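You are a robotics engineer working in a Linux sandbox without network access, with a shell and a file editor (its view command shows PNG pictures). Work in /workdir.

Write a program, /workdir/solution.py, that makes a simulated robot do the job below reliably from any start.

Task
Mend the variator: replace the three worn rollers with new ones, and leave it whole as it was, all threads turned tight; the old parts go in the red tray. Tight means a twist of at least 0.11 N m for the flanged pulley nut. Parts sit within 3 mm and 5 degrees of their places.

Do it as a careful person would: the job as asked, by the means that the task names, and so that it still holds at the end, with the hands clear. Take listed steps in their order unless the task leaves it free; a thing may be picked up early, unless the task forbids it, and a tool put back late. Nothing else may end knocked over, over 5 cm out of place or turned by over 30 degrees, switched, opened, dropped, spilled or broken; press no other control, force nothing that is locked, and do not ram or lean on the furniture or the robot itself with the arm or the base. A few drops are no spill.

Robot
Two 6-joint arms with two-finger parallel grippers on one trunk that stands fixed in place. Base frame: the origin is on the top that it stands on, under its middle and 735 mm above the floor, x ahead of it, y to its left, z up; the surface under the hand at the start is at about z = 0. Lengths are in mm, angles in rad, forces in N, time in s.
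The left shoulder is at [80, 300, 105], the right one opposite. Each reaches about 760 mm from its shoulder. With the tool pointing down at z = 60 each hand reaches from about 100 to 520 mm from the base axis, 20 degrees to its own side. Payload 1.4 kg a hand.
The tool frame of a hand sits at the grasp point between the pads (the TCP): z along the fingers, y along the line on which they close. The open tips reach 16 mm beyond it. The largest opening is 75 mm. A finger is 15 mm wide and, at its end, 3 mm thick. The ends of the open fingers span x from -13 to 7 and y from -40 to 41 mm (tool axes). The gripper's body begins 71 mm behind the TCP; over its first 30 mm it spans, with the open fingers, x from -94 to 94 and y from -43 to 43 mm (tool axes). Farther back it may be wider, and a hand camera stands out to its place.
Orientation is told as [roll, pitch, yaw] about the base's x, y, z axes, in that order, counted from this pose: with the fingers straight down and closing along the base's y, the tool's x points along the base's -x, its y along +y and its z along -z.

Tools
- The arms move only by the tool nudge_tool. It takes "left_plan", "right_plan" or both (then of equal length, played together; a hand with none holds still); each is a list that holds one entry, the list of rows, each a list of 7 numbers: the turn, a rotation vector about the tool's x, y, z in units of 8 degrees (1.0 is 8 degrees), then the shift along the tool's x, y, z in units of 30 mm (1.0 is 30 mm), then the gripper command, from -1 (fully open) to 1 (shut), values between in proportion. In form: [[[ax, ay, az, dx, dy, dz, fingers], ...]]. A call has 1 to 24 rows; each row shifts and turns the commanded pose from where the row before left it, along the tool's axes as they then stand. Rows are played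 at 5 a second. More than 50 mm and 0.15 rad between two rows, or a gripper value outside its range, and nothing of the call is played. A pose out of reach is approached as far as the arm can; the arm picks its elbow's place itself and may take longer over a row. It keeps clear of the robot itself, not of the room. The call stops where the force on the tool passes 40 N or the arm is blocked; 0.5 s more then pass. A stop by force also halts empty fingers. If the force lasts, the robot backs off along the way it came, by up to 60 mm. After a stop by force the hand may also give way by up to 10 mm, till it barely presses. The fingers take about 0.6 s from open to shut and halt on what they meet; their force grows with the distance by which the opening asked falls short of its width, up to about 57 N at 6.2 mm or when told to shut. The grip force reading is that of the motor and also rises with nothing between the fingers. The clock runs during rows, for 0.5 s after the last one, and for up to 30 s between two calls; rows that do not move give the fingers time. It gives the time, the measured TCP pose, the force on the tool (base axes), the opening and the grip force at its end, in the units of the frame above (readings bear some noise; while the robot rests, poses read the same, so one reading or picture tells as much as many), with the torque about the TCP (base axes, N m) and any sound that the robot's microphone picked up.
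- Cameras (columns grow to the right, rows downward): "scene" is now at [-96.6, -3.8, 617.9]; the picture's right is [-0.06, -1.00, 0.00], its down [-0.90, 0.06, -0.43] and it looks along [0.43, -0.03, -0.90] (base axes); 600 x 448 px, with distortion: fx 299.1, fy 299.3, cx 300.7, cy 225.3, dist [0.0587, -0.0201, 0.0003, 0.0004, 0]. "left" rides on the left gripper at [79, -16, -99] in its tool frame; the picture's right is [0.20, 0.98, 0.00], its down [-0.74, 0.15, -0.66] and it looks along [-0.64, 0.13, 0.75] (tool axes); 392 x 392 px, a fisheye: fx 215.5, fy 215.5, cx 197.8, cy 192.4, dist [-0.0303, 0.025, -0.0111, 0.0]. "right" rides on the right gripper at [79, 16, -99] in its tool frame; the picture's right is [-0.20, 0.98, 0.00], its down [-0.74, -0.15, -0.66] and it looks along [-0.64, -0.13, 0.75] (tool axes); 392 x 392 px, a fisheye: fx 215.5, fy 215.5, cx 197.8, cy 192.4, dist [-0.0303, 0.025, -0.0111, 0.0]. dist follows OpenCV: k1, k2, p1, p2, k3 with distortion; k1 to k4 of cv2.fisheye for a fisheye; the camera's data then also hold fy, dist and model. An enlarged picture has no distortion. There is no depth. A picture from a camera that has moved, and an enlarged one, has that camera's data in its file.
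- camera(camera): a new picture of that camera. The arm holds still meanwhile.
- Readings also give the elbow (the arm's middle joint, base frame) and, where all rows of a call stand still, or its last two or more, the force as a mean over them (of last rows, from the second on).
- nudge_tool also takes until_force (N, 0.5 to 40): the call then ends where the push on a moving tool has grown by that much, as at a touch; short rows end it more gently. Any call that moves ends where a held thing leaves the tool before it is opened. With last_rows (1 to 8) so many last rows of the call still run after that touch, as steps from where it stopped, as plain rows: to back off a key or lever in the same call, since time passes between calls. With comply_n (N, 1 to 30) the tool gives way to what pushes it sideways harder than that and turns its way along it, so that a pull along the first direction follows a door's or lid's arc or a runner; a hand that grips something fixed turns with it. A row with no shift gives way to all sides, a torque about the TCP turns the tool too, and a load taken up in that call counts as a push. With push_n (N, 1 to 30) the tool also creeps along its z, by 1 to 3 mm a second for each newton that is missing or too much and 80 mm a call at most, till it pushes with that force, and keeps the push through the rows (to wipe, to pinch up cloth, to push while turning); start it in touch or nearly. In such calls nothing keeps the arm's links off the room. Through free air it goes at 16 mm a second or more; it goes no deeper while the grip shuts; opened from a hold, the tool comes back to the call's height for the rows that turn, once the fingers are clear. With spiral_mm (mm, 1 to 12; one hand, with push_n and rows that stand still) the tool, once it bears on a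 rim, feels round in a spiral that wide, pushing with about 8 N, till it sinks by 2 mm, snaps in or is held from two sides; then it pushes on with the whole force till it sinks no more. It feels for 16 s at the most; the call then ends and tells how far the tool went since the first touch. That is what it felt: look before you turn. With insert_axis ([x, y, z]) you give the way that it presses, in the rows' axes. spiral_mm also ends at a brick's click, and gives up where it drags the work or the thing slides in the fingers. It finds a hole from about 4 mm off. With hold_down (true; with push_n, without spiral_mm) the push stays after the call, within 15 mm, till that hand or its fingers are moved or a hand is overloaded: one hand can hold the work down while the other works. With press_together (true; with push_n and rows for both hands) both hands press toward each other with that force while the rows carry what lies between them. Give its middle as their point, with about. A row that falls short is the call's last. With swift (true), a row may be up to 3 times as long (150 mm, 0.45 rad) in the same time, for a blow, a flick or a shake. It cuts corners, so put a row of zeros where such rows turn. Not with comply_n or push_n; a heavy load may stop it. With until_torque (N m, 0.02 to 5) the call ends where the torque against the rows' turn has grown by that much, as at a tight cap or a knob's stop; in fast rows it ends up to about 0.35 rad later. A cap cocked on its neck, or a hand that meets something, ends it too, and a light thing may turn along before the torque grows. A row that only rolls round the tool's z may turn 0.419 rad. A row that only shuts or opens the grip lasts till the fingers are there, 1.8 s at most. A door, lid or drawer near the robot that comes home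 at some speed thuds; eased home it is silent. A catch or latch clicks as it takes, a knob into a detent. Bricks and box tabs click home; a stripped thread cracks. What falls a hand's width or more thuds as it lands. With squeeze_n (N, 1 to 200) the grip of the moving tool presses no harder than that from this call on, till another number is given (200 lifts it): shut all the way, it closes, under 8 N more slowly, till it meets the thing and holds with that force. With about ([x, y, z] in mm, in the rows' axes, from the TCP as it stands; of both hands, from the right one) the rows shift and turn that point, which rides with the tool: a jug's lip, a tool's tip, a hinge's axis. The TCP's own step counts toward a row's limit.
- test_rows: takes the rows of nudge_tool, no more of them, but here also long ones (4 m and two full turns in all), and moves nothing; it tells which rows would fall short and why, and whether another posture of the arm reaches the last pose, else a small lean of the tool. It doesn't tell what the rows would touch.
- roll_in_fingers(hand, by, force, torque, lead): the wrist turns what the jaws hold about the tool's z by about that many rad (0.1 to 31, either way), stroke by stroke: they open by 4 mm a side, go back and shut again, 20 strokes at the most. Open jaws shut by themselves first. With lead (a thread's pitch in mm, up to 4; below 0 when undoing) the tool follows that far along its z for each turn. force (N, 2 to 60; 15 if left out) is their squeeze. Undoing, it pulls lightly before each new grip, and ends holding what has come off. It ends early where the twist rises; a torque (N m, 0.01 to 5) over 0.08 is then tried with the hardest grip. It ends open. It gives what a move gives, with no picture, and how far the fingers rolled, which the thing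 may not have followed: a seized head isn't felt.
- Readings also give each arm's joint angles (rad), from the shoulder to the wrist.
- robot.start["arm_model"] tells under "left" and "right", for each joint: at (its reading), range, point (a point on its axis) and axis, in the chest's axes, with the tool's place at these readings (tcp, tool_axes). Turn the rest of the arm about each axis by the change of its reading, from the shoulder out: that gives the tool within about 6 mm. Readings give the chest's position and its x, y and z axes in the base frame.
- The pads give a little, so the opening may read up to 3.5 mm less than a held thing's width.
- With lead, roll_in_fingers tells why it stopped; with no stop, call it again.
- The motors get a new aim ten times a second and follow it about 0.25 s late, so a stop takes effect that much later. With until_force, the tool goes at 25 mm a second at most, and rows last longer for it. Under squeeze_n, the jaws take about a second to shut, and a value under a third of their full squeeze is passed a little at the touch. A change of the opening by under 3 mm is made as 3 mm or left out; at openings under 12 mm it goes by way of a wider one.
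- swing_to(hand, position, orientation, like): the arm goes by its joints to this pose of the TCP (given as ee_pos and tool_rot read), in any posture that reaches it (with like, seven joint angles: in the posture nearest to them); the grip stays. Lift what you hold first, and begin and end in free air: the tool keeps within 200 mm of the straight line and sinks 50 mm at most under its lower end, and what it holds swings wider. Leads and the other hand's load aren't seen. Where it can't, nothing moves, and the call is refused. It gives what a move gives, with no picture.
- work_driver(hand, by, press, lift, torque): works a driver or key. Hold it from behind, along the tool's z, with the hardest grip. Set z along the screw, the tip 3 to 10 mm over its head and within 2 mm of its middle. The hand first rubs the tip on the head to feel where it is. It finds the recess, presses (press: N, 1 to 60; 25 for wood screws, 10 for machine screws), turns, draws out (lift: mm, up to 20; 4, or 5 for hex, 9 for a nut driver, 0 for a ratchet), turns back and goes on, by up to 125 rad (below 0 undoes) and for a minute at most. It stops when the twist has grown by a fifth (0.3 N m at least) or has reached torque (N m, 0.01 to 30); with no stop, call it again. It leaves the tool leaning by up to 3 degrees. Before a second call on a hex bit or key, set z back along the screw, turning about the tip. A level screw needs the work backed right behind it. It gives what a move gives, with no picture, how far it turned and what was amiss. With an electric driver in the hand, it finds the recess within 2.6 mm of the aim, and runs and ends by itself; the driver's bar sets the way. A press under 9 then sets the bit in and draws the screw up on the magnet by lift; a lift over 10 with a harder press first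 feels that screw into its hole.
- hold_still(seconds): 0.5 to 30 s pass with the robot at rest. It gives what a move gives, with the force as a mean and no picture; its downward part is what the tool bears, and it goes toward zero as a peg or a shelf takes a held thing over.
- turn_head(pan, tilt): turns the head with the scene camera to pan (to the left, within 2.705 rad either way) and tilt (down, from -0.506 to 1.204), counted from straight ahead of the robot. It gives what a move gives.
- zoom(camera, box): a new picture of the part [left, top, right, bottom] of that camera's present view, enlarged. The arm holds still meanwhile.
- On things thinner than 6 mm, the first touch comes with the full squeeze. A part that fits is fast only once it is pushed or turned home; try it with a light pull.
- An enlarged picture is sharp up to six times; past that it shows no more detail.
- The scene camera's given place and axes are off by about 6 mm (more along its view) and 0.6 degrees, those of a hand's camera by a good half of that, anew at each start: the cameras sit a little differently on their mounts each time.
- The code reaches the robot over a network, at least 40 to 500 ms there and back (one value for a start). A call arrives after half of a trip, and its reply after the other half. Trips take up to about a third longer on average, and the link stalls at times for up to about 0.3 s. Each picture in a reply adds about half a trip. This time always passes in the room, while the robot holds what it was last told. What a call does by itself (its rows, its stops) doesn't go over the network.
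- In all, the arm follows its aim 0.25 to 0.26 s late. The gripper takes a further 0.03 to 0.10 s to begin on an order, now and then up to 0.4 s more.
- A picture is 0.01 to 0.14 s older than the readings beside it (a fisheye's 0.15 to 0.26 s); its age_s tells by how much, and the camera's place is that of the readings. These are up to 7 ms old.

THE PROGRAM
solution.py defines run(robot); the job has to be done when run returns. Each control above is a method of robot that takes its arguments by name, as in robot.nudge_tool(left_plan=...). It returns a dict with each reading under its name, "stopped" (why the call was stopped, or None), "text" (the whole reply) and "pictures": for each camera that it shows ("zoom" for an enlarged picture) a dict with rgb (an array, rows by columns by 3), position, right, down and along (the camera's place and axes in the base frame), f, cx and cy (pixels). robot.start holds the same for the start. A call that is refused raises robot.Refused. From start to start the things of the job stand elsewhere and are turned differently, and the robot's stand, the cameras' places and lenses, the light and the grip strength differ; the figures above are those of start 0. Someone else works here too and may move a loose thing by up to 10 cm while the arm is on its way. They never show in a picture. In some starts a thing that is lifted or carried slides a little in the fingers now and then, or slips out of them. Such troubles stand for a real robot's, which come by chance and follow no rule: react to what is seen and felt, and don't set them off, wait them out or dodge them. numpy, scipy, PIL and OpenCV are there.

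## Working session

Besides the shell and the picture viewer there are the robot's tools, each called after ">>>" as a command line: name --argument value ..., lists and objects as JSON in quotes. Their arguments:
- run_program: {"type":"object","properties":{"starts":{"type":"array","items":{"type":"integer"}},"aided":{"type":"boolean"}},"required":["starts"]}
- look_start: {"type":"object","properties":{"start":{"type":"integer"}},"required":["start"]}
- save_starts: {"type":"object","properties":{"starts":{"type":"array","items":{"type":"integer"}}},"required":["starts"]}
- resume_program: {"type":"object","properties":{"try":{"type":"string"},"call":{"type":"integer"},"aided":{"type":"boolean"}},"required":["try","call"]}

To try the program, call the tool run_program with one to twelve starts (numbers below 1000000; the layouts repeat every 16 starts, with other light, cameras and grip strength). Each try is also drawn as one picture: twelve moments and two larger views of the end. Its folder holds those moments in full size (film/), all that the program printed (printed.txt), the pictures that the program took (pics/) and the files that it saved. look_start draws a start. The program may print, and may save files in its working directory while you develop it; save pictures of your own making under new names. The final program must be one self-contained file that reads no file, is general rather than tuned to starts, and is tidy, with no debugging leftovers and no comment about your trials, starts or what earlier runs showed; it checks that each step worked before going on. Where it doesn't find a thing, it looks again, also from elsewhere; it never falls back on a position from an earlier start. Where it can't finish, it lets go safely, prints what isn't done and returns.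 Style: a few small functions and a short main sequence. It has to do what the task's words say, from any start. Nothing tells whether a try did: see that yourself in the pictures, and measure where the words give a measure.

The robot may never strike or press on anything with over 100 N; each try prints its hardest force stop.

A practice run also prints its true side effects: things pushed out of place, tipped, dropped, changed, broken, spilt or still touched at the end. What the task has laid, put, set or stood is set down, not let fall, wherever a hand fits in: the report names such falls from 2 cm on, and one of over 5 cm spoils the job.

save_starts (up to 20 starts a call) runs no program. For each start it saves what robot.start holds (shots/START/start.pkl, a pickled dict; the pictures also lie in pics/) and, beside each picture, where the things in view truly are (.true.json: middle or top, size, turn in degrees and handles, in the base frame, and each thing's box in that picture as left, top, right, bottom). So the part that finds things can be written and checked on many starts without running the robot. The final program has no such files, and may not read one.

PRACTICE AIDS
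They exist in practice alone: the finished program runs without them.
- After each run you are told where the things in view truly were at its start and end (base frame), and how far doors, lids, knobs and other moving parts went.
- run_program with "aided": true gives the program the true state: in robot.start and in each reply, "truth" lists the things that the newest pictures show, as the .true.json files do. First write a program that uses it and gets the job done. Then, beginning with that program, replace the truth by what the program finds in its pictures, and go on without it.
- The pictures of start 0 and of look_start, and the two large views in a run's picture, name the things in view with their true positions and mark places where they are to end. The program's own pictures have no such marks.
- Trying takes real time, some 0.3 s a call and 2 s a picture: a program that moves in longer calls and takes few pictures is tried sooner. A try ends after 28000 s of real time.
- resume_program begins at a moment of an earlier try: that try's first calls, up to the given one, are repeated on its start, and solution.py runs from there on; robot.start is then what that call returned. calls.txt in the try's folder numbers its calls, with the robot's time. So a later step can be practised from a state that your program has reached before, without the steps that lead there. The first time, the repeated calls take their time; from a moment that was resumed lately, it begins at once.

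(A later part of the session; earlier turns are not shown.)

```bash
cd /workdir && cat src/c_hand.py
```

```text
# ---------------------------------------------------------------- hands

class Hand:
    """One arm with its gripper and camera. All poses given to it and by it are true ones, as far as it knows."""

    JOINTS = [0, 1, 3, 4, 5, 6]
    PLAY = np.radians([0.2, 0.15, 0.2, 0.3, 0.3, 0.3])
    STICKING = np.radians([0.08, 0.48, 0.32, 0.2, 0.15, 0.14])  # how far a joint's aim must lead for it to move
    JUMPS = np.radians([0, 1, 0, 0, 0.5, 0])  # a joint that starts with a jump is not used for less than this
    ELBOW_Y = -365.  # beyond this an elbow would come near the wall at the bench's right end

    def __init__(self, robot, side):
        self.robot, self.side, self.reply = robot, side, robot.start
        model, chest = robot.start['arm_model'][side], np.array(robot.start['chest position'])
        self.axes, self.pivots, self.rest, self.limits = (np.array(model[key])[self.JOINTS]
                                                          for key in ('axis', 'point', 'at', 'range'))
        self.pivots += chest
        self.home, self.goal, self.lead = self.reading, self.reading, np.zeros(6)
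        self.mount = np.linalg.inv(self.reading) @ lens_pose(robot.start['pictures'][side])
        self.grip, self.wide, self.load = -1., 75., 0.  # the fingers' command, their last opening, the width gripped
        self.part = self.held = self.source = None  # what it carries, its pose in the hand, and where the hand took it
        # The error's terms: joint offsets, sag, play, the tool's own offset, and that of the whole bench.
        self.error = np.zeros(30)
        self.doubt = spread(*np.radians([1, 1, 1, 1.5, 2.5, 3.5]), *np.radians([0, 1, 5, 10, 5, 0]) / 1000, *self.PLAY,
                            1, 1, 1, *[0.007] * 3, 4, 4, 2, 0.005, 0.005, 0.012)

    def tell(self, name):
        return np.array(self.reply[f'{self.side}_{name}'], float)

    @property
    def reading(self):
        return pose(self.tell('ee_pos'), Rotation.from_euler('xyz', self.tell('tool_rot')).as_matrix() @ DOWN)

    @property
    def joints(self):
        return self.tell('joint angles')[self.JOINTS]

    @property
    def opening(self):
        return float(self.tell('gripper_width'))

    @property
    def pose(self):
        return moved(self.reading, self.error_terms(self.joints) @ self.error)

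    @property
    def miss(self):
        """The step from where the fingertips are to where they were last sent."""
        return step_to(self.pose @ pose(TIP * UP), self.goal @ pose(TIP * UP))

    def bearing(self, point):
        return heading(point - self.pivots[0])

    def chain(self, joints):
        """The tool's pose at these joint angles, its step for a turn of each joint, and the elbow's place."""
        T, axes, pivots = np.eye(4), [], []
        for axis, pivot, angle in zip(self.axes, self.pivots, joints - self.rest):
            axes.append(T[:3, :3] @ axis)
            pivots.append(place(T, pivot))
            R = turn(axis * angle)
            T = T @ pose(pivot - R @ pivot, R)
        T = T @ self.home
        return T, np.c_[np.cross(axes, T[:3, 3] - np.array(pivots)), axes].T, pivots[2]

    def error_terms(self, joints):
        T, J, _ = self.chain(joints)
        lever = (carried(T[:3, :3] @ [-44, 0, -90]) @ J)[2]
        return np.hstack([J, J * lever, J, np.kron(np.eye(2), T[:3, :3]), carried(T[:3, 3] - [250, 0, 0])])

    def solve(self, T, joints=None):
        """The joint readings that bring the tool to T, and how far they stay from their limits (-1: there are none)."""
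        if joints is None:
            bearing = self.bearing(T[:3, 3] - 44 * T[:3, 0] - 150 * T[:3, 2])
            roll = wrap(heading(T[:3, 1]) - np.pi / 2 - bearing)
            joints = np.array([bearing * self.axes[0, 2], 0.3, 1.5, 1.3, np.pi / 2, roll * self.axes[5, 2]])
        for _ in range(25):
            at, J, elbow = self.chain(joints)
            miss = step_to(moved(at, self.error_terms(joints) @ self.error), T)
            change = np.linalg.lstsq(J, miss, rcond=None)[0]
            joints = joints + change / max(1, np.abs(change).max() / 0.4)
            if np.abs(change).max() < 2e-4:
                slack = min(*(joints - self.limits[:, 0]), *(self.limits[:, 1] - joints), (elbow[1] - self.ELBOW_Y) / 260)
                return joints, max(slack, -0.9)
        return joints, -1.

    def trace(self, poses):
        """The joint readings along these poses, and the least slack after the first."""
        way = [self.solve(poses[0], self.joints)]
        for T in poses[1:]:
            way.append(self.solve(T, way[-1][0]))
        return np.array([joints for joints, _ in way]), min(slack for _, slack in way[1:])

    def reaches(self, *poses, slack=0.03):
        return all(self.solve(T)[1] > slack for T in poses)

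    def leaned(self, T):
        """T, with the fingers leaning away from the shoulder if the wrist cannot bend far enough for it."""
        for _ in range(40):
            joints, slack = self.solve(T)
            if joints[3] < self.limits[3, 1] - 0.02 and slack > -1:
                break
            T = moved(T, np.r_[0, 0, 0, -0.02 * flat(self.bearing(T[:3, 3]) + np.pi / 2)])
        return T

    def call(self, name, **arguments):
        before = self.joints
        self.reply = getattr(self.robot, name)(**arguments)
        change = np.linalg.norm(self.joints - before)
        keep = np.ones(30)
        keep[12:18] = np.exp(-change / 0.6)
        self.error *= keep
        self.doubt *= np.outer(keep, keep)
        self.doubt[12:18, 12:18] += spread(*self.PLAY) * (1 - keep[12] ** 2 + min(0.1, change * 20))
        self.lead *= not self.reply['stopped']
        if self.load and self.opening < self.load / 2:
            name, self.load, self.part = self.part.name if self.part else 'part', 0., None
            raise Mishap(f'the {name} slipped out of the {self.side} hand')
        return self.reply['stopped']

    @staticmethod
    def rows(aims, grip):
        steps = [step_to(np.eye(4), np.linalg.inv(A) @ B) for A, B in itertools.pairwise(aims)]
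        return [[*map(float, np.r_[step[3:] / np.radians(8), step[:3] / 30, grip])] for step in steps]

    def play(self, aims, **options):
        """Plays the steps between these aims and a row of rest. Tells why it was stopped, if it was."""
        rows = self.rows(stepped([*aims, aims[-1]], 48, 0.148), self.grip)
        for first in range(0, len(rows), 24):
            if stopped := self.call('nudge_tool', **{f'{self.side}_plan': [rows[first:first + 24]]}, **options):
                return stopped
            if 'would meet' in self.reply['text']:
                raise Mishap(f'the {self.side} arm came too near the robot itself')
        return None

    def spare(self, way):
        """The way in joint angles, with the jumpy joints left still if they would barely move."""
        still = np.ptp(way, axis=0) < self.JUMPS
        T, J, _ = self.chain(way[-1])
        J = np.diag([1, 1, 1, 30, 30, 30]) @ carried(TIP * T[:3, 2]) @ J
        dropped = (way - way[0]) * still
        return way - dropped + dropped @ (np.linalg.pinv(J * ~still) @ J).T

    def follow(self, poses, pace=30., swing=0.138, **options):
        """Moves by as much as lies between these poses, one after the other, by pace mm and swing rad a row at most."""
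        way, slack = self.trace(stepped(poses, pace, swing))
        if slack == -1:
            raise Mishap(f'a way is out of reach of the {self.side} arm')
        self.goal, aims = poses[-1], [self.chain(way[0] + self.lead)[0]]
        for before, after in itertools.pairwise(self.spare(way)):
            self.lead = np.clip(self.lead + 5 * (after - before), -self.STICKING, self.STICKING)
            aims.append(self.chain(after + self.lead)[0])
        stopped = self.play(aims, **options)
        if stopped and not options:
            raise Mishap(f'the {self.side} arm was stopped ({stopped})')
        return stopped

    def check_arrival(self, within):
        if np.linalg.norm(self.miss[:3]) > within:
            raise Mishap(f'the {self.side} hand did not get where it should')

    def lift(self, height, pace=8.):
        pressed = moved(self.pose, np.clip(self.miss[2], -5, 0) * UP)
        self.follow([pressed, self.leaned(moved(self.pose, height * UP))], pace)

    def ease(self, start, T, *heights):
        """Creeps down the last bit to T, which the sticking joints follow best."""
        self.follow([start] + [moved(T, height * UP) for height in (*heights, 3, 2, 1.5, 1, 0.5, 0)], 8)

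    def go(self, T, within=5.):
        """Comes down to T; till the fingertips are that near, it rises a little and comes again."""
        self.ease(self.pose, T)
        for _ in range(3):
            if np.linalg.norm(self.miss * [1, 1, 0.35, 8, 8, 25]) > within:
                self.ease(moved(self.pose, 0.25 * self.miss), T, 8, 8)
        self.check_arrival(7)

    def lower(self, T):
        """Goes slowly down to T, pressing a little if need be. Tells whether it got there."""
        for _ in range(3):
            self.follow([self.pose, T], 1.5)
            if self.miss[2] > -1.5:
                break
        return self.miss[2] > -3

    def aloft(self, T):
        """T at the travelling height, well away from the mast and from the arm's own foot."""
        at = np.r_[T[:2, 3], max(T[2, 3], 155)]
        for centre, radius in ((np.zeros(3), 150), (self.pivots[0], 195)) * 3:
            at[0] = max(at[0], 95)
            at += max(0, radius - apart(at, centre)) * flat(heading(at - centre))
        return self.leaned(pose(at, T[:3, :3]))

    def route(self, start, end):
        """The poses on the way up from start, across and down to end."""
        ends = [self.aloft(T) for T in (start, end)]
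        first, last = (self.solve(T)[0] for T in ends)
        count = int(max(np.abs(last - first).max() / 0.26, apart(ends[0][:3, 3], ends[1][:3, 3]) / 64)) + 1
        across = []
        for share in np.linspace(0, 1, count + 1)[1:-1]:
            joints = first + share * (last - first)
            turned = moved(self.chain(joints)[0], self.error_terms(joints) @ self.error)
            across.append(self.aloft(pose(ends[0][:3, 3] * (1 - share) + ends[1][:3, 3] * share, turned[:3, :3])))
        up, down = (self.leaned(moved(T, max(0, 95 - T[2, 3]) * UP)) for T in (start, end))
        return [start, up, ends[0], *across, ends[1], down, self.leaned(end)]

    def travel(self, T):
        self.follow(self.route(self.pose, T), 33)
        self.check_arrival(25)

    def allows(self, T, opening):
        """Whether the arm can travel to T and move a little there, opened so wide, without meeting the robot itself."""
        if not self.reaches(T, moved(T, 18 * UP)):
            return False
        near = [moved(T, 6 * flat(angle) + up * UP) for up in (16, -3) for angle in np.arange(4) * np.pi / 2]
        way, slack = self.trace(self.route(self.pose, T) + near)
        rows = self.rows([self.chain(joints)[0] for joints in (way[0], *way[1:][-24:])], 1 - 2 * opening / 75)
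        return slack > -0.03 and 'every row is in reach' in self.robot.test_rows(**{f'{self.side}_plan': [rows]})

    def open_to(self, width):
        self.part, self.load, self.wide, self.grip = None, 0., width, 1 - 2 * width / 75
        self.play([pose()])

    def take(self, width):
        """Shuts the fingers on a thing of this width."""
        self.grip = 1.
        self.play([pose()], squeeze_n=40)
        if abs(self.opening - width) > 2.2:
            raise Mishap(f'the {self.side} fingers shut to {self.opening} mm, not {width}')
        self.load = self.opening

    def look(self, points, covered=True):
        """An enlarged view of these points, in which the fingers and, if covered, the part in them hide things."""
        T, covers = self.pose, fingers(self.opening)
        if covered and self.part:
            covers.append(place(self.held, 1.04 * self.part.hull))
        picture = enlarge(self.robot, self.side, T @ self.mount, points)
        return View(picture, T @ self.mount, [place(T, cover) for cover in covers])

    def spot(self, part, guesses, doubt):
        """The part's pose near the guesses from a new picture, or None."""
        margin = part.radius + 2 + 2.5 * np.sqrt(doubt.diagonal()[:3].max())
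        region = np.vstack([drum(margin, 0, sides=8), drum(12, -10, 16, sides=4)])
        T, _, met = self.look(guesses[0][:3, 3] + region, False).find(part.shape, guesses, doubt)
        return T if met > 0.45 else None

    def locate(self, part, guesses, doubt):
        T = self.spot(part, guesses, doubt)
        if T is None:
            raise Mishap(f'the {self.side} camera does not show the {part.name} where it should be')
        return T

    def carry(self, part, T, source):
        """Notes that it now carries the part, which was at T when the hand was at source."""
        self.part, self.held, self.source = part, squared(np.linalg.inv(source) @ T), source

    def measure_held(self):
        """Looks how the carried part sits in the fingers, where it may have slid."""
        T = self.pose
        axes = np.kron(np.eye(2), T[:3, :3])
        seen = self.spot(self.part, [T @ self.held], axes @ spread(2, 0.6, 2, 0.012, 0.03, 0.03) @ axes.T)
        if seen is not None:
            self.held = np.linalg.inv(T) @ seen

    def find_fingers(self):
        """Learns where the camera sits from where it shows the open fingertips."""
        parts = fingers(self.opening)
        shape = [(part, 'warm', -1) for part in parts[:2]] + [(part, None, 0) for part in parts[2:]]
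        view = View(enlarge(self.robot, self.side, self.mount, grid((25, -20), (-55, 55), [TIP])), self.mount)
        T, _, met = view.find(shape, [pose()], spread(3.5, 3.5, 3.5, 1e-4, 1e-4, 1e-4))
        if met > 0.6:
            self.mount = np.linalg.inv(T) @ self.mount
        return met > 0.6

    def sight(self, variator):
        """Looks at the variator, whose pose is known, and learns the arm's error from it. Gives the view, or None."""
        view = self.look(place(variator, np.vstack([drum(82, 0, sides=8), drum(58, 95, sides=8)])))
        slope = -carried(variator[:3, 3] - self.pose[:3, 3]) @ self.error_terms(self.joints)
        doubt = slope @ self.doubt @ slope.T + spread(*[0.05] * 3, *[3e-4] * 3)
        seen, left, met = view.find(VARIATOR, [variator], doubt)
        if met < 0.4:
            return None
        gain = self.doubt @ slope.T @ np.linalg.inv(doubt)
        self.doubt = self.doubt - gain @ (doubt - left) @ gain.T
        back = variator @ np.linalg.inv(seen)
        true = back @ self.pose
        for _ in range(2):
            self.error = self.error - gain @ carried(variator[:3, 3] - true[:3, 3]) @ step_to(self.pose, true)
        view.camera, view.covers = back @ view.camera, [place(back, cover) for cover in view.covers]
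        return view
```

```bash
cd /workdir && cat src/d_scene.py src/e_carry.py
```

```text
# ---------------------------------------------------------------- the bench as the head sees it

CELL = 2.
TABLE = np.dstack(np.meshgrid(np.arange(0, 560, CELL), np.arange(-420, 420, CELL), [0], indexing='ij'))


def head_view(robot, camera, points):
    return View(enlarge(robot, 'scene', camera, points), camera)


def find_variator(robot):
    """The variator's pose and the true pose of the head's camera, or None."""
    camera = lens_pose(robot.camera(camera='scene')['pictures']['scene'])
    view = head_view(robot, camera, grid((40, 520), (-330, 330), [0]))
    steps = grid(np.arange(-140, 190, 5), np.arange(-260, 260, 5), *[[0]] * 4)
    turns = [upright([250, 0, 0], yaw) for yaw in np.radians(np.arange(-45, 45, 6))]
    marks = np.array([view.scores(VARIATOR, T, steps, 4) for T in turns])
    k, j = np.unravel_index(marks.argmax(), marks.shape)
    rough = moved(turns[k], steps[j])
    view = head_view(robot, camera, place(rough, drum(115, 0, 90, sides=8)))
    seen, _, met = view.find(VARIATOR, [rough], spread(6, 6, 4, 0.008, 0.008, 0.06))
    if met < 0.5:
        return None
    # The variator stands upright on the table, so what is seen of its height and tilt is the camera's error.
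    off = carried(camera[:3, 3] - seen[:3, 3])
    doubt = np.linalg.inv(off) @ spread(3.5, 3.5, 4.5, 0.006, 0.006, 0.006) @ np.linalg.inv(off).T
    tilt = step_to(upright([*seen[:2, 3], 0], heading(seen[:3, 0])), seen)[2:5]
    true = moved(seen, -doubt[:, 2:5] @ np.linalg.solve(doubt[2:5, 2:5], tilt))
    variator = upright([*true[:2, 3], 0], heading(true[:3, 0]))
    return variator, variator @ np.linalg.inv(seen) @ camera


def depth_in(mask):
    """For each cell of the table, how far it lies inside the mask."""
    return CELL * cv2.distanceTransform(np.pad(mask, 1).astype(np.uint8), cv2.DIST_L2, 5)[1:-1, 1:-1]


def peaks(mask, least, gap):
    """Up to five points of the table that lie deepest inside the mask, at least so deep and so far apart."""
    depth = depth_in(mask)
    depth, points = cv2.GaussianBlur(depth, (0, 0), 1.5) * (depth >= least), []
    while depth.max() > 0 and len(points) < 5:
        points.append(TABLE[np.unravel_index(depth.argmax(), depth.shape)])
        depth *= apart(TABLE, points[-1]) > gap
    return points


def tray_spots(view):
    """Points in the tray with room for a roller, the roomiest first."""
    points = TABLE + 14 * UP
    spots = peaks(view.shows(points) & (view.share('red', points) > 0.6), 18, 18)
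    if not spots:
        raise Mishap('the tray was not seen')
    return spots


class Bench:
    """The two hands and what is known of the things before them."""

    def __init__(self, robot):
        self.robot, self.hands = robot, [Hand(robot, side) for side in ('left', 'right')]
        for pan, tilt in (robot.start['head pan, tilt'], (0, 1.05), (0.3, 1.1), (-0.3, 1.1)):
            if not np.allclose((pan, tilt), robot.start['head pan, tilt']):
                robot.turn_head(pan=pan, tilt=tilt)
            if found := find_variator(robot):
                break
        else:
            raise Trouble('the variator was not found')
        self.variator, self.eye = found
        self.axis = self.variator[:3, 3]
        self.main = min(self.hands, key=lambda hand: apart(hand.pivots[0], self.axis))
        self.ready, self.takers, self.tried = set(), [self.main], []  # hands that are calibrated, hands wanted, grips
        self.posts, self.turn = 0., 0.  # how the sheave is turned, and how the plate was
        self.undisturbed, self.seated = set(range(6)), []  # channels whose rollers are in place, and those rollers' poses
        self.laid, self.binned, self.tight = {}, 0, False  # where parts were laid, worn rollers in the tray, the nut
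        self.bare, self.heights = np.zeros(TABLE.shape[:2], bool), np.full(TABLE.shape[:2], 55.)
        self.open = apart(TABLE, (200, 0)) < 190
        self.first_tones = self.survey().tones(TABLE + 12 * UP)
        self.open = self.bare

    def close_view(self):
        return head_view(self.robot, self.eye, self.axis + drum(62, 55, 105, sides=8))

    def survey(self, view=None):
        """Maps where the table is bare and how high things may stand, as far as the view, or the head, shows it."""
        self.overview = view = view or head_view(self.robot, self.eye, grid((30, 480), (-380, 380), [0]))
        shown, tones = view.shows(TABLE), cv2.GaussianBlur(view.tones(TABLE), (0, 0), 1.2)
        if (shown & self.open).sum() > 300:
            self.wood = np.median(tones[shown & self.open], 0)
            blue, green, light = (tones - self.wood).transpose(2, 0, 1)
            bare = (abs(blue) < 0.2) & (abs(green) < 0.037) & (abs(light) < 0.7)
            low = ((abs(blue) < 0.2) & (green > -0.11)) | ((green > 0.06) & (blue < 4 * green))  # wood, rollers
            tray = depth_in(depth_in(green < -0.2) < 20) < 28
            heights = np.select([bare, tray & (green < -0.037), low], [0, 30, 18],
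                                np.maximum(55, 1.5 * depth_in(~low)))
            self.bare, self.heights = np.where(shown, bare, self.bare), np.where(shown, heights, self.heights)
            self.level(place(self.variator, np.vstack([drum(100, 0), drum(55, 100)])))
            for T in self.seated:
                self.heights[apart(TABLE, T[:3, 3]) < 10] = CHANNEL_Z + 10
        return view

    def level(self, hull):
        """Takes a thing off the map of heights."""
        self.heights[self.overview.shows(TABLE) & ~self.overview.shows(TABLE, [hull])] = 0

    def spots(self, part, view, region=True):
        """Where the view shows the part's colour in about its size, other than in its place."""
        points, hidden = TABLE + 12 * UP, [place(T, 1.2 * NEW.hull) for T in self.seated if part is not PLATE]
        tint, light = np.split(view.tones(points) - self.wood, [2], -1)
        mask, brass = (((tint > low) & (tint < high)).all(-1) for low, high in (part.tint, NUT.tint))
        if part is PLATE:
            mask &= view.shows(points, [self.axis + drum(58, 30, 75)]) | (light[..., 0] < 0.1)
        if part is WORN:
            hidden += [place(T, 1.15 * other.hull) for other, T in self.laid.items() if other is not WORN]
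            mask = (mask | brass & (depth_in(~mask) < 9)) & (depth_in(tint[..., 1] > -0.2) > 9)
        mask = cv2.morphologyEx(mask.astype(np.uint8), cv2.MORPH_CLOSE, np.ones((5, 5))) > 0
        mask &= view.shows(points, hidden) & (apart(points, (0, 0)) < 560) & (region | (part is NEW))
        spots = [at + 12 * UP for at in peaks(mask, max(3.9, 0.35 * part.radius), 1.4 * part.radius)]
        raised = [view.point_at(view.project(at), 74 + part.radius / 3) for at in spots]
        on_top = [at for at in raised if apart(at, self.axis) < 46 + part.radius / 3]
        on_table = [at for at in spots if apart(at, self.axis) > 70 - part.radius]
        return on_table + on_top if part is PLATE else on_top + on_table

    def changes(self, view):
        """Where the head's view shows the variator's top or differs from its first one."""
        differs = (np.abs(view.tones(TABLE + 12 * UP) - self.first_tones) > (0.1, 0.05, 0.3)).any(-1)
        return differs | (view.shows(TABLE + 12 * UP) & ~view.shows(TABLE + 12 * UP, [self.axis + drum(48, 70, 85)]))

    def clearance(self, points):
        """How far these points stay from the variator, the mast and the arms' feet."""
        solids = [(self.axis, radius, top) for radius, top in ((57.5, 57.5), (51, 69), (11, 88), (7, SHAFT_Z))]
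        solids += [(self.axis + out * flat(self.posts + k * 2 * np.pi / 3), 1.8, 89) for k in range(3) for out in (41, 44, 47)]
        solids += [((0, 0), 51, 15), ((0, 0), 28, 700)] + [(hand.pivots[0], 40, 140) for hand in self.hands]
        base = (np.abs(place(np.linalg.inv(self.variator), points)) - [70, 70, 8]).max(1).min()
        rim = np.maximum(abs(apart(points, self.axis) - 49) - 2, points[:, 2] - 73.3).min()
        return min(base, rim, *(np.maximum(apart(points, at) - radius, points[:, 2] - top).min() for at, radius, top in solids))

    def crowding(self, points):
        """How deep these points may lie within other things, or within the room that the arms keep round their feet."""
        i, j = ((points - TABLE[0, 0])[:, :2] / CELL).round().astype(int).clip(0, np.array(self.bare.shape) - 1).T
        depths = (self.heights[i, j] > 0) * (self.heights[i, j] + 5 - points[:, 2]).clip(0)
        return np.sort(depths)[-8:].mean() + sum(max(0, 75 - apart(points, hand.pivots[0]).min()) for hand in self.hands)

    def free_spots(self, radius, near):
        """Points of the table with bare room for a thing of this radius, the roomiest and nearest first."""
        points, room = TABLE[::6, ::6].reshape(-1, 3), depth_in(self.bare)[::6, ::6].ravel()
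        cost = 0.15 * apart(points, near) - np.minimum(room, radius + 30)
        usable = (room > radius + 6) & (apart(points, (0, 0)) > 125) & (points[:, 0] > 50) & (points[:, 0] < 400)
        for hand in self.hands:
            usable &= apart(points, hand.pivots[0]) > 170
        return points[usable][np.argsort(cost[usable])]

    def channel(self, k):
        """The frame of a roller's place, with x outward along its channel."""
        return upright(self.axis, self.posts + np.radians(30 + 60 * k)) @ pose([CHANNEL_R, 0, CHANNEL_Z])

    def rest(self, *hands):
        for hand in hands:
            if apart(hand.pose[:3, 3], hand.home[:3, 3]) > 30:
                hand.travel(hand.home)

    def use(self, hand):
        """Gives the bench to this hand. The first time, it learns its errors from three views of the variator."""
        self.rest(*set(self.hands) - {hand})
        if hand not in self.ready:
            found = False
            for angle in (0, 1.2, -1.2):
                hand.travel(hand_pose(self.axis + 142 * UP, hand.bearing(self.axis) + angle))
                found = found or hand.find_fingers()
                if found:
                    self.sight(hand)
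            if not found:
                raise Mishap(f'the {hand.side} camera does not show the fingers')
            self.ready.add(hand)
        return hand

    def sight(self, hand):
        view = hand.sight(self.variator) or hand.sight(self.variator)
        if not view:
            raise Mishap(f'the {hand.side} camera does not show the variator')
        return view



# ---------------------------------------------------------------- loose parts

def identify(view, part, at):
    """The pose of the part whose colour the view shows at this point, or None."""
    ray, fits = (at - view.camera[:3, 3]) / np.linalg.norm(at - view.camera[:3, 3]), []
    for tilt in part.tilts:
        guesses, sway = [], 0.04 if tilt == part.tilts[0] else 0.08
        for yaw in np.radians(np.arange(0, 360, 15)) if 0 < tilt < np.pi else [0]:
            T = upright((0, 0, 0), yaw) @ pose(rotation=turn([tilt, 0, 0]))
            hull = place(T, part.hull)
            middle = view.point_at(view.project(at), at[2] - 12 + hull[:, 2].mean() - hull[:, 2].min())
            guesses.append(moved(T, middle - hull.mean(0)))
        doubt = spread(*[part.radius / 5] * 3, sway, sway, 0.15)
        doubt[:3, :3] += (3 + part.radius / 6) ** 2 * np.outer(ray, ray)
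        T, _, met = view.find(part.shape, guesses, doubt)
        if part.period:
            T, _, met = view.find(part.shape, turns_of(part, T), doubt)
        fits.append((met, T))
    met, T = max(fits, key=lambda fit: fit[0] + 0.05 * (fit is fits[0]))
    return T if met > 0.5 else None


def look_down(bench, hand, G):
    """Brings the hand high over this pose and maps the table around it. Gives the view."""
    hand.travel(hand.aloft(G))
    return bench.survey(hand.look(G[:3, 3] * [1, 1, 0] + drum(130, 0, sides=8)))


def visit(bench, at):
    """Has the nearer hand look down on this point. Gives the hand and its view."""
    hand = bench.use(min(bench.hands, key=lambda hand: apart(hand.pivots[0], at) - 120 * (hand in bench.takers)))
    return hand, look_down(bench, hand, hand_pose(np.clip(at, -330, 350), hand.bearing(at)))


def likely_places(bench, part):
    """Where a loose part may be: where it was laid, where the head sees it, and where the hands do on a tour."""
    if part in bench.laid:
        yield np.r_[bench.laid[part][:2, 3], 12]
    for _ in range(2):
        bench.rest(*bench.hands)
        view = bench.survey()
        yield from bench.spots(part, view, bench.changes(view))
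    for at in ((130, -100), (240, -290), (340, -110), (340, 100), (240, 290), (130, 100)):
        yield from bench.spots(part, visit(bench, np.r_[at, 0.])[1], depth_in(bench.open) > 10)[:2]


def inspect(bench, part, at):
    """The part's pose as a hand sees it at about this point, or None."""
    view = visit(bench, at)[0].look(at + drum(part.radius + 35, 0, sides=8))
    near = [spot for spot in bench.spots(part, view) if np.linalg.norm(spot - at) < 23 + part.radius]
    near.sort(key=lambda spot: apart(spot, at))
    fits = (identify(view, part, spot) for spot in [*near[:2], at])
    return next((T for T in fits if T is not None), None)


def seek(bench, part):
    """The pose of a loose part, or None. Of turns that look the same, it gives the one that the part was laid with."""
    for at in likely_places(bench, part):
        with suppress(Mishap):
            if (T := inspect(bench, part, at)) is not None:
                change = heading((np.linalg.inv(T) @ bench.laid.get(part, T))[:3, 0])
                return T @ upright((0, 0, 0), change - wrap(change, part.period)) if part.period else T
    return None


def holds(bench, part, T):
    """Where fingers can close on the part: the point that their tips aim at, how short they stay, yaw, width, cost."""
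    along, lies = heading(T[:3, 2]) + np.array([0, np.pi]), abs(T[2, 2]) < 0.7
    if part is PLATE:
        ahead = heading(T[:3, 0]) - bench.turn + bench.main.bearing(bench.axis)
        yaws = [(ahead + aside + k * part.period, 0.5 * abs(k)) for aside in (-1.4, 1.4) for k in (-1, 0, 1)]
        return [(place(T, HUB_GRIP * UP), 0, yaw, part.width, cost) for yaw, cost in yaws + [(yaw, 0.7) for yaw in along]]
    if part is NUT and T[2, 2] > 0.7:
        return [(place(T, NUT_GRIP * UP), 0, heading(T[:3, 0]) + k * part.period, part.width, 0) for k in range(6)]
    yaws = np.add.outer(along, (0, -0.35, 0.35) if lies else np.arange(6) * np.pi / 6).ravel()
    by_ends = [(T[:3, 3], 1.5, yaw + np.pi / 2, part.width, 0) for yaw in along if lies and part is not NUT]
    return by_ends + [(T[:3, 3], -2, yaw, np.ptp(part.hull[:, 0]) - 0.7, 0) for yaw in yaws]


def askew(part, held, pitch=0.):
    """How far a held part is from the way it should lie, with the hand at this pitch."""
    return abs(np.arccos((turn([0, pitch, 0]) @ DOWN @ held[:3, 2])[2].clip(-1, 1)) - part.tilts[0])


def best_pitch(part, held):
    return min(np.radians(np.arange(-38, 29, 2)), key=lambda pitch: askew(part, held, pitch) + 0.1 * abs(pitch))


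def fit_for_work(bench, hand, part, held, width):
    return hand in bench.takers and abs(width - part.width) < 2.3 and askew(part, held) < 0.1


def grip_costs(bench, part, T, G, width):
    """For each hand, what speaks against gripping the part at T with the hand at G, apart from the things around."""
    loose = np.linalg.inv(G) @ T
    held = squared(loose)
    squaring = np.linalg.norm(step_to(loose, held)[3:])
    cost = 4 * askew(part, held, best_pitch(part, held)) + squaring + 10 * squaring ** 2
    cost += 0.8 * sum(np.linalg.norm(step_to(old, G) / [25, 25, 25, 0.3, 0.3, 0.3]) < 1 for old in bench.tried)
    for hand in bench.hands:
        twist = abs(wrap(heading(G[:3, 1]) - np.pi / 2 - hand.bearing(T[:3, 3])))
        effort = apart(hand.pivots[0], T[:3, 3]) / 1500 + 0.02 * twist
        yield hand, cost + effort + 1.5 * (not fit_for_work(bench, hand, part, held, width))


def grips(bench, part, T):
    """Ways to grip a loose part, the best first: the hand, its pose, the part's width and the fingers' opening."""
    bench.level(place(T, 1.3 * part.hull))
    floor, ways = place(T, part.hull)[:, 2].min(), []
    for point, short, yaw, width, extra in holds(bench, part, T):
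        for pitch, lean in np.radians(grid((0, 6, -6, 12, -12, 20, -20, 27, -27, -38), (0, 8, -8, 16, -16))):
            costs = list(grip_costs(bench, part, T, hand_pose(point, yaw, pitch, lean, short), width))
            for opening, rise, worse in ((width + SPARE, 0, 0), (width + 9, 0, 0.3), (width + 9, 3, 0.8)):
                G = hand_pose(point, yaw, pitch, lean, short + rise)
                worse += extra + abs(pitch) + 1.5 * abs(lean) + bench.crowding(place(G, hand_points(opening))) / 10
                ways += [(cost + worse, hand, G, width, opening) for hand, cost in costs]
    for _, hand, G, width, opening in sorted(ways, key=lambda way: way[0]):
        whole, upper = place(G, np.vstack([hand_points(opening), hand_points(width)])), place(G, hand_points(opening, 22))
        if all(min(bench.clearance(at), at[:, 2].min() - floor + 1) > room for at, room in ((upper, 9), (whole, 2))):
            yield hand, G, width, opening


def pick(bench, part, T):
    """Picks up the loose part at T and gives the hand that has it."""
    for hand, G, width, opening in grips(bench, part, T):
        if hand.reaches(G) and bench.use(hand).allows(G, opening):
            break
    else:
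        raise Mishap(f'the {part.name} is out of reach')
    bench.tried.append(G)
    hand.open_to(opening)
    hand.travel(moved(G, 40 * UP))
    for height, doubt in ((16, spread(3, 3, 2.5, 0.04, 0.04, 0.1)), (0, spread(1, 1, 1.2, 0.03, 0.03, 0.04))):
        seen = hand.locate(part, [T], doubt)
        G, T = upright(seen[:3, 3], step_to(T, seen)[5]) @ pose(-T[:3, 3]) @ G, seen
        hand.go(moved(G, height * UP), 2 if height else 1.2)
    hand.take(width)
    hand.carry(part, T, hand.pose)
    bench.laid.pop(part, None)
    hand.lift(32)
    hand.check_arrival(15)
    hand.measure_held()
    return hand


def set_down(hand, G):
    hand.travel(moved(G, 22 * UP))
    hand.go(moved(G, 8 * UP))
    hand.lower(moved(G, -1 * UP))
    hand.open_to(hand.load + SPARE)
    hand.lift(30)


def resting_places(bench, hand):
    """Poses in which the hand can lay its part on the bare table, as near to the way it should lie as the grip allows."""
    part, pitch, opening = hand.part, best_pitch(hand.part, hand.held), hand.load + SPARE
    for spot in bench.free_spots(part.radius, part.aside * np.sign(hand.pivots[0, :2]))[:150]:
        if any(taker.reaches(hand_pose(spot + 30 * UP, taker.bearing(spot))) for taker in bench.takers):
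            for angle in (0, 0.8, -0.8, 1.5, -1.5):
                G = hand_pose(spot, hand.bearing(spot) + angle, pitch)
                hull, points = place(G @ hand.held, part.hull), place(G, hand_points(opening))
                shift = spot - [*hull.mean(0)[:2], min(hull[:, 2].min(), points[:, 2].min() - 2)]
                G, points = moved(G, shift), points + shift
                if not bench.crowding(points) and bench.clearance(points) > 15 and hand.allows(G, opening):
                    yield G


def set_aside(bench, hand):
    """Lays the carried part on the table, after a look at the place. If there is no room, it goes back."""
    hand.measure_held()
    G = next(resting_places(bench, hand), hand.source)
    look_down(bench, hand, G)
    hand.measure_held()
    G = next(resting_places(bench, hand), G)
    bench.laid[hand.part] = G @ hand.held
    set_down(hand, G)


def found(bench, part):
    T = seek(bench, part)
    if T is None:
        raise Mishap(f'the {part.name} was not found')
    return T


def fetch(bench, part):
    """Picks up the loose part and gives the hand. If the grip is unfit for the work, the part is only laid better."""
    hand = pick(bench, part, found(bench, part))
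    if fit_for_work(bench, hand, part, hand.held, hand.load):
        bench.tried.clear()
        return hand
    return set_aside(bench, hand)


def clear_away(bench, part):
    """Tells whether the loose part lies clear of the variator and covers nothing, and moves it if not."""
    T = found(bench, part)
    clear = apart(T[:3, 3], bench.axis) > 58 + part.radius and (part is NUT or T[2, 3] < 5)
    return clear or set_aside(bench, pick(bench, part, T))


def free_hands(bench):
    """Lays down what is still carried, lets go of the rest, and takes the hands out of the head's view."""
    for hand in bench.hands:
        if hand.grip == 1 and not hand.part:
            hand.open_to(hand.wide)
        if apart(hand.pose[:3, 3], bench.axis) < 70 and hand.pose[2, 3] < 135:
            hand.lift(138 - hand.pose[2, 3], 4)
        if hand.part:
            set_aside(bench, hand)
        bench.rest(hand)
```

```bash
cd /workdir && cat src/f_job.py src/g_main.py
```

```text
# ---------------------------------------------------------------- the rollers
# Each step of the job is one try: it looks first, tells if the step is done, and else does the next piece of it.

def read_channels(bench):
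    """Which channels the head sees with a 'new' or a 'worn' roller in place, or 'none'; None if they are covered."""
    view, channels, before = bench.close_view(), dict(new=[], worn=[], none=[]), bench.posts

    def best(shape, angles):
        return max(angles, key=lambda angle: view.scores(shape, upright(bench.axis, angle), gap=1.5)[0])

    walls = best(RIBS, np.radians(np.arange(0, 60, 0.4)))
    bench.posts += wrap(best(POSTS, (walls, walls + np.pi / 3)) - before, 2 * np.pi / 3)
    for k in range(6):
        points = place(bench.channel(k), grid(np.arange(-5, 6), np.arange(-5, 6), [7]))
        shown = view.shows(points, [bench.axis + part[0] for part in SHAFT])
        green, blue = (np.median(view.share(colour, points[shown | ~shown.any()])) for colour in ('green', 'blue'))
        kind = 'new' if green > 0.25 else 'worn' if blue < bench.wood[0] + 0.37 else 'none'
        channels[kind if k in bench.undisturbed else 'none'].append(k)
    if not channels['new']:
        bench.posts = before
        return None
    bench.seated = [bench.channel(k) @ LYING for k in channels['new'] + channels['worn']]
    return channels


def open_channels(bench):
    channels = read_channels(bench)
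    if not channels:
        raise Mishap('the channels were not seen')
    return channels


def channel_grip(bench, hand, k):
    """The best pose, in the channel's frame, in which this hand can hold a roller by its ends there, or None."""
    frame, ways = bench.channel(k), []
    shut, wide = hand_points(15, 6), hand_points(22, 6)
    for pitch, flip in grid(np.radians(np.arange(-28, 29, 4)), (0, np.pi)):
        grip = hand_pose((0, 0, 0), flip, pitch, short=2 + 5 * abs(np.tan(pitch)))
        room = min(bench.clearance(place(frame @ grip, shut)), 1.5 + bench.clearance(place(frame @ grip, wide)), 3.5)
        ways.append((2 * abs(pitch) - room, grip))
    for cost, grip in sorted(ways, key=lambda way: way[0]):
        if cost < 0 and hand.reaches(frame @ grip, moved(frame @ grip, 24 * UP), slack=0.05):
            return grip
    return None


def ways_in(bench, hands, channels):
    """The pairs of a hand and a channel that it can work in."""
    ways = [(hand, k) for hand in hands for k in channels if channel_grip(bench, hand, k) is not None]
    if not ways:
        raise Mishap('a channel is out of reach')
    return ways


def enter_channel(bench, hand, k):
    """Brings the fingers, with or without a roller, down into the channel. Tells whether they got there."""
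    grip = channel_grip(bench, hand, k)
    if grip is None:
        raise Mishap('a channel is out of reach')
    hand.travel(bench.channel(k) @ pose([6, 0, 32]) @ grip)
    if hand.part:
        hand.measure_held()
        grip = moved(grip, [1, 0, 0] - (grip @ hand.held)[:3, 3])
        grip = moved(grip, max(0, 1 - place(grip, hand_points(15))[:, 2].min()) * UP)
    for height, near in ((22, 2), (14.5, 0.8)):
        T, _, met = bench.sight(hand).find(RIBS, [upright(bench.axis, bench.posts)], spread(*[0.2] * 3, 1e-3, 1e-3, 0.08))
        bench.posts += wrap(heading(T[:3, 0]) - bench.posts) * (met > 0.4)
        hand.go(bench.channel(k) @ pose(height * UP) @ grip, near)
    return hand.lower(bench.channel(k) @ grip)


def leave_channel(bench, hand, k):
    hand.lift(16, 6)
    hand.follow([hand.pose, hand.leaned(moved(hand.pose, 16 * UP + 6 * bench.channel(k)[:3, 0]))], 8)


def lay_in_tray(bench, hand, tray):
    """Lays the carried roller down in the tray, which the head saw at this point."""
    upper, ways = hand_points(32, 25), []
    for rank, spot in enumerate(tray_spots(look_down(bench, hand, hand_pose(tray, hand.bearing(tray))))):
        for pitch, angle in grid(np.arange(-0.6, 0.45, 0.1), (0, 0.7, -0.7, 1.4, -1.4)):
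            G = hand_pose(spot + 15 * UP, hand.bearing(spot) + angle, pitch, short=2)
            ways.append((bench.crowding(place(G, upper)) / 10 + abs(pitch) + 0.1 * abs(angle) + 0.1 * rank, G))
    for _, G in sorted(ways, key=lambda way: way[0]):
        if bench.clearance(place(G, upper)) > 9 and hand.allows(G, hand.load + 12):
            break
    else:
        raise Mishap('the tray is out of reach')
    hand.travel(moved(G, 35 * UP))
    hand.go(G)
    hand.open_to(hand.load + 12)
    bench.binned += 1
    hand.lift(40, 15)


def take_out_worn_rollers(bench):
    worn = open_channels(bench)['worn']
    if not worn and bench.binned >= 3:
        return True
    tray = tray_spots(bench.overview)[0]
    hands = sorted(bench.hands, key=lambda hand: apart(hand.pivots[0], tray))
    bench.takers = hands[:1]
    if len(worn) + bench.binned < 3:
        T = seek(bench, WORN)
        if T is None:
            bench.binned += 1
            return print('A worn roller that slipped is not on the table; it may not be in the tray.')
        hand = pick(bench, WORN, T)
    else:
        hand, k = ways_in(bench, hands, worn)[0]
        bench.use(hand).open_to(22)
        enter_channel(bench, hand, k)
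        bench.undisturbed.discard(k)
        hand.take(WORN.width)
        hand.carry(WORN, bench.channel(k) @ LYING, hand.pose)
        leave_channel(bench, hand, k)
    return lay_in_tray(bench, hand, tray) if hand in bench.takers else set_aside(bench, hand)


def put_in_new_rollers(bench):
    channels = open_channels(bench)
    if len(channels['new']) == 6:
        return True
    ways = dict(reversed(ways_in(bench, bench.hands, channels['none'])))
    bench.takers = list(ways)
    if hand := fetch(bench, NEW):
        for _ in range(3):
            if enter_channel(bench, hand, ways[hand]):
                hand.open_to(22)
                bench.undisturbed.add(ways[hand])
                return leave_channel(bench, hand, ways[hand])
            leave_channel(bench, hand, ways[hand])
        raise Mishap('a new roller does not go into its channel')
    return False


# ---------------------------------------------------------------- the ramp plate and the nut

def on_shaft(bench, part, *heights):
    """The part's pose on the shaft, at about one of these heights, as the hand above it sees it; or None."""
    bench.sight(bench.main)
    guesses = [T for height in heights for T in turns_of(part, upright(bench.axis + height * UP))]
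    return bench.main.spot(part, guesses, spread(0.5, 0.5, 1.5, 0.01, 0.01, 0.06))


def look_at_shaft(bench, part):
    """Brings the open hand over the shaft and gives the pose of the part on it, or None."""
    hand = bench.use(bench.main)
    hand.open_to(part.width + SPARE)
    hand.travel(hand_pose(bench.axis + (NUT_Z + 26) * UP, hand.bearing(bench.axis) - 1.35))
    return on_shaft(bench, part, *(NUT_Z if part is NUT else PLATE_Z) + np.arange(0, 13, 4))


def put_over_shaft(bench, seat, entry):
    """Lowers the carried part over the shaft, from the entry's height to its seat."""
    hand = bench.main

    def at(height):
        return moved(seat, (height - seat[2, 3]) * UP) @ np.linalg.inv(hand.held)

    hand.travel(at(SHAFT_Z + 8))
    for _ in range(4):
        hand.measure_held()
        for height, near in ((entry + 7, 1.5), (entry + 4, 0.7)):
            bench.sight(hand)
            hand.go(at(height), near)
        if hand.lower(at(seat[2, 3])):
            hand.part = None
            return
        hand.lift(entry + 8 - (hand.pose @ hand.held)[2, 3])
    raise Mishap(f'the {hand.part.name} does not go over the shaft')


def lift_plate(bench, plate):
    """Takes the plate off the shaft by its hub and sets it aside."""
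    hand = bench.main
    ways = [hand_pose(bench.axis + (plate[2, 3] + HUB_GRIP) * UP, hand.bearing(bench.axis) + angle) for angle in (-1.4, 1.4)]
    G = max(ways, key=lambda G: min(0.1, hand.solve(moved(G, 32 * UP))[1]))
    hand.travel(moved(G, 32 * UP))
    for height in (12, 0):
        bench.sight(hand)
        hand.go(moved(G, height * UP), 1.2)
    hand.take(PLATE.width)
    hand.carry(PLATE, plate, hand.pose)
    hand.lift(PLATE_Z + 32 - plate[2, 3], 4)
    set_aside(bench, hand)


def take_off_plate(bench):
    plate = None if read_channels(bench) else look_at_shaft(bench, PLATE)
    if plate is None:
        return clear_away(bench, PLATE)
    bench.turn = heading(plate[:3, 0])
    return lift_plate(bench, plate)


def put_on_plate(bench):
    hand, bench.takers = bench.main, [bench.main]
    plate = None if read_channels(bench) else look_at_shaft(bench, PLATE)
    if plate is not None:
        return plate[2, 3] < PLATE_Z + 2.5 or lift_plate(bench, plate)
    if fetch(bench, PLATE):
        off = wrap(bench.posts - bench.turn, PLATE.period)
        seats = [upright(bench.axis + PLATE_Z * UP, bench.turn + off + k * PLATE.period) for k in (0, 1, -1)]
        seat = max(seats, key=lambda seat: min(0, hand.solve(moved(seat, 32 * UP) @ np.linalg.inv(hand.held))[1]))
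        put_over_shaft(bench, seat, SHAFT_Z - 10)
        if abs(off) > 0.035:
            hand.follow([hand.pose, moved(hand.pose, np.r_[np.zeros(5), -off])], swing=0.03)
            bench.posts -= off
        hand.open_to(PLATE.width + SPARE)
    return False


def nut_grip(bench, height, yaw):
    return hand_pose(bench.axis + (height + NUT_GRIP) * UP, yaw)


def grip_nut(bench, nut, way):
    """Turns the open hand back round the nut and grips two flats. Gives the hand's yaw."""
    hand = bench.main
    middle = hand.bearing(bench.axis)
    now = middle + wrap(heading(hand.pose[:3, 1]) - np.pi / 2 - middle)
    first = middle - 1.35 * way
    first += wrap(heading(nut[:3, 0]) - first, NUT.period)
    level = hand.pose[2, 3] - TIP - NUT_GRIP
    level = level if level > nut[2, 3] + 5 else nut[2, 3]
    count = int(abs(first - now) / 0.137) + 2
    hand.follow([hand.pose] + [nut_grip(bench, level, yaw) for yaw in np.linspace(now, first, count)[1:]])
    hand.go(nut_grip(bench, nut[2, 3], first), 1.2)
    hand.take(NUT.width)
    return first


def turn_nut(bench, nut, first, way, **options):
    """Turns the gripped nut as far as the wrist goes, up (way 1) or down (-1). Gives its pose and why it stopped."""
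    hand, lead = bench.main, PITCH / (2 * np.pi)
    by = hand.bearing(bench.axis) + way * np.pi / 2 - first
    angles = np.linspace(0, by, int(abs(by) / 0.137) + 2)
    stopped = hand.follow([nut_grip(bench, nut[2, 3] + lead * angle, first + angle) for angle in angles], **options)
    by += wrap(heading(hand.pose[:3, 1]) - np.pi / 2 - first - by)
    return upright(nut[:3, 3] + lead * by * UP, first + by), stopped


def comes_off(hand, nut):
    """Pulls lightly at the gripped nut, and lifts it off if it follows."""
    before = hand.pose
    hand.lift(5)
    if hand.pose[2, 3] < before[2, 3] + 2.5:
        hand.follow([moved(before, 5 * UP), before])
        return False
    hand.carry(NUT, nut, before)
    hand.lift(20, 5)
    return True


def resists(hand):
    """Twists the gripped nut on in small steps and tells whether it bears TIGHT."""
    for _ in range(5):
        hand.play([pose(), upright((0, 0, 0), 0.04)])
        if hand.tell('ft_torque')[2] > TIGHT:
            return True
    return False


def take_off_nut(bench):
    hand, nut = bench.main, look_at_shaft(bench, NUT)
    if nut is None:
        return clear_away(bench, NUT)
    for stroke in range(24):
        nut, _ = turn_nut(bench, nut, grip_nut(bench, nut, 1), 1)
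        if nut[2, 3] > THREAD_Z - 1 and comes_off(hand, nut):
            return set_aside(bench, hand)
        hand.open_to(NUT.width + SPARE)
        if stroke % 4 == 0 and (nut := on_shaft(bench, NUT, nut[2, 3])) is None:
            break
    raise Mishap('the nut has not come off')


def start_nut(bench):
    """Sets the nut on the shaft and gives it a first half turn."""
    if hand := fetch(bench, NUT):
        first = hand.bearing(bench.axis) + np.pi / 2
        yaw = heading((hand_pose((0, 0, 0), first) @ hand.held)[:3, 0])
        put_over_shaft(bench, upright(bench.axis + THREAD_Z * UP, yaw), SHAFT_Z)
        turn_nut(bench, hand.pose @ hand.held, first, -1, until_torque=0.25)
        hand.open_to(NUT.width + SPARE)


def screw_on_nut(bench):
    hand, nut = bench.main, look_at_shaft(bench, NUT)
    if nut is None:
        return start_nut(bench)
    if bench.tight:
        if nut[2, 3] > NUT_Z + 3:
            raise Trouble('the nut is stuck above its seat')
        return True
    for stroke in range(24):
        near = nut[2, 3] < NUT_Z + 1.5
        nut, stopped = turn_nut(bench, nut, grip_nut(bench, nut, -1), -1, swing=0.05 if near else 0.138, until_torque=0.25)
        bench.tight = bool(stopped) and resists(hand)
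        hand.open_to(NUT.width + SPARE)
        if bench.tight:
            return False
        if (stroke % 4 == 3 or near or stopped) and (nut := on_shaft(bench, NUT, nut[2, 3])) is None:
            break
    raise Mishap('the nut has not got tight')


# ---------------------------------------------------------------- the job

STEPS = [(take_off_nut, 'take the nut off'), (take_off_plate, 'take the ramp plate off'),
         (take_out_worn_rollers, 'lay the worn rollers in the tray'), (put_in_new_rollers, 'put the new rollers in'),
         (put_on_plate, 'put the ramp plate on'), (screw_on_nut, 'screw the nut tight')]


def persist(bench, step):
    """Tries the step, with free hands each time, till it is seen to be done."""
    mishaps = 0
    for _ in range(20):
        try:
            free_hands(bench)
            bench.survey()
            if step(bench):
                return
        except (Mishap, bench.robot.Refused, ValueError) as mishap:
            print(f'A try failed: {mishap}.')
            mishaps += 1
            if mishaps == 7:
                break
    raise Trouble('too many tries failed')


def run(robot):
    bench, left = None, list(STEPS)
    try:
        bench = Bench(robot)
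        while left:
            persist(bench, left[0][0])
            left.pop(0)
        print('The variator is mended.')
    except (Trouble, robot.Refused) as trouble:
        print(f'Stopped: {trouble}. Not done: {", ".join(words for _, words in left)}.')
    for _ in range(3 if bench else 0):
        with suppress(Mishap, robot.Refused, ValueError):
            free_hands(bench)
```

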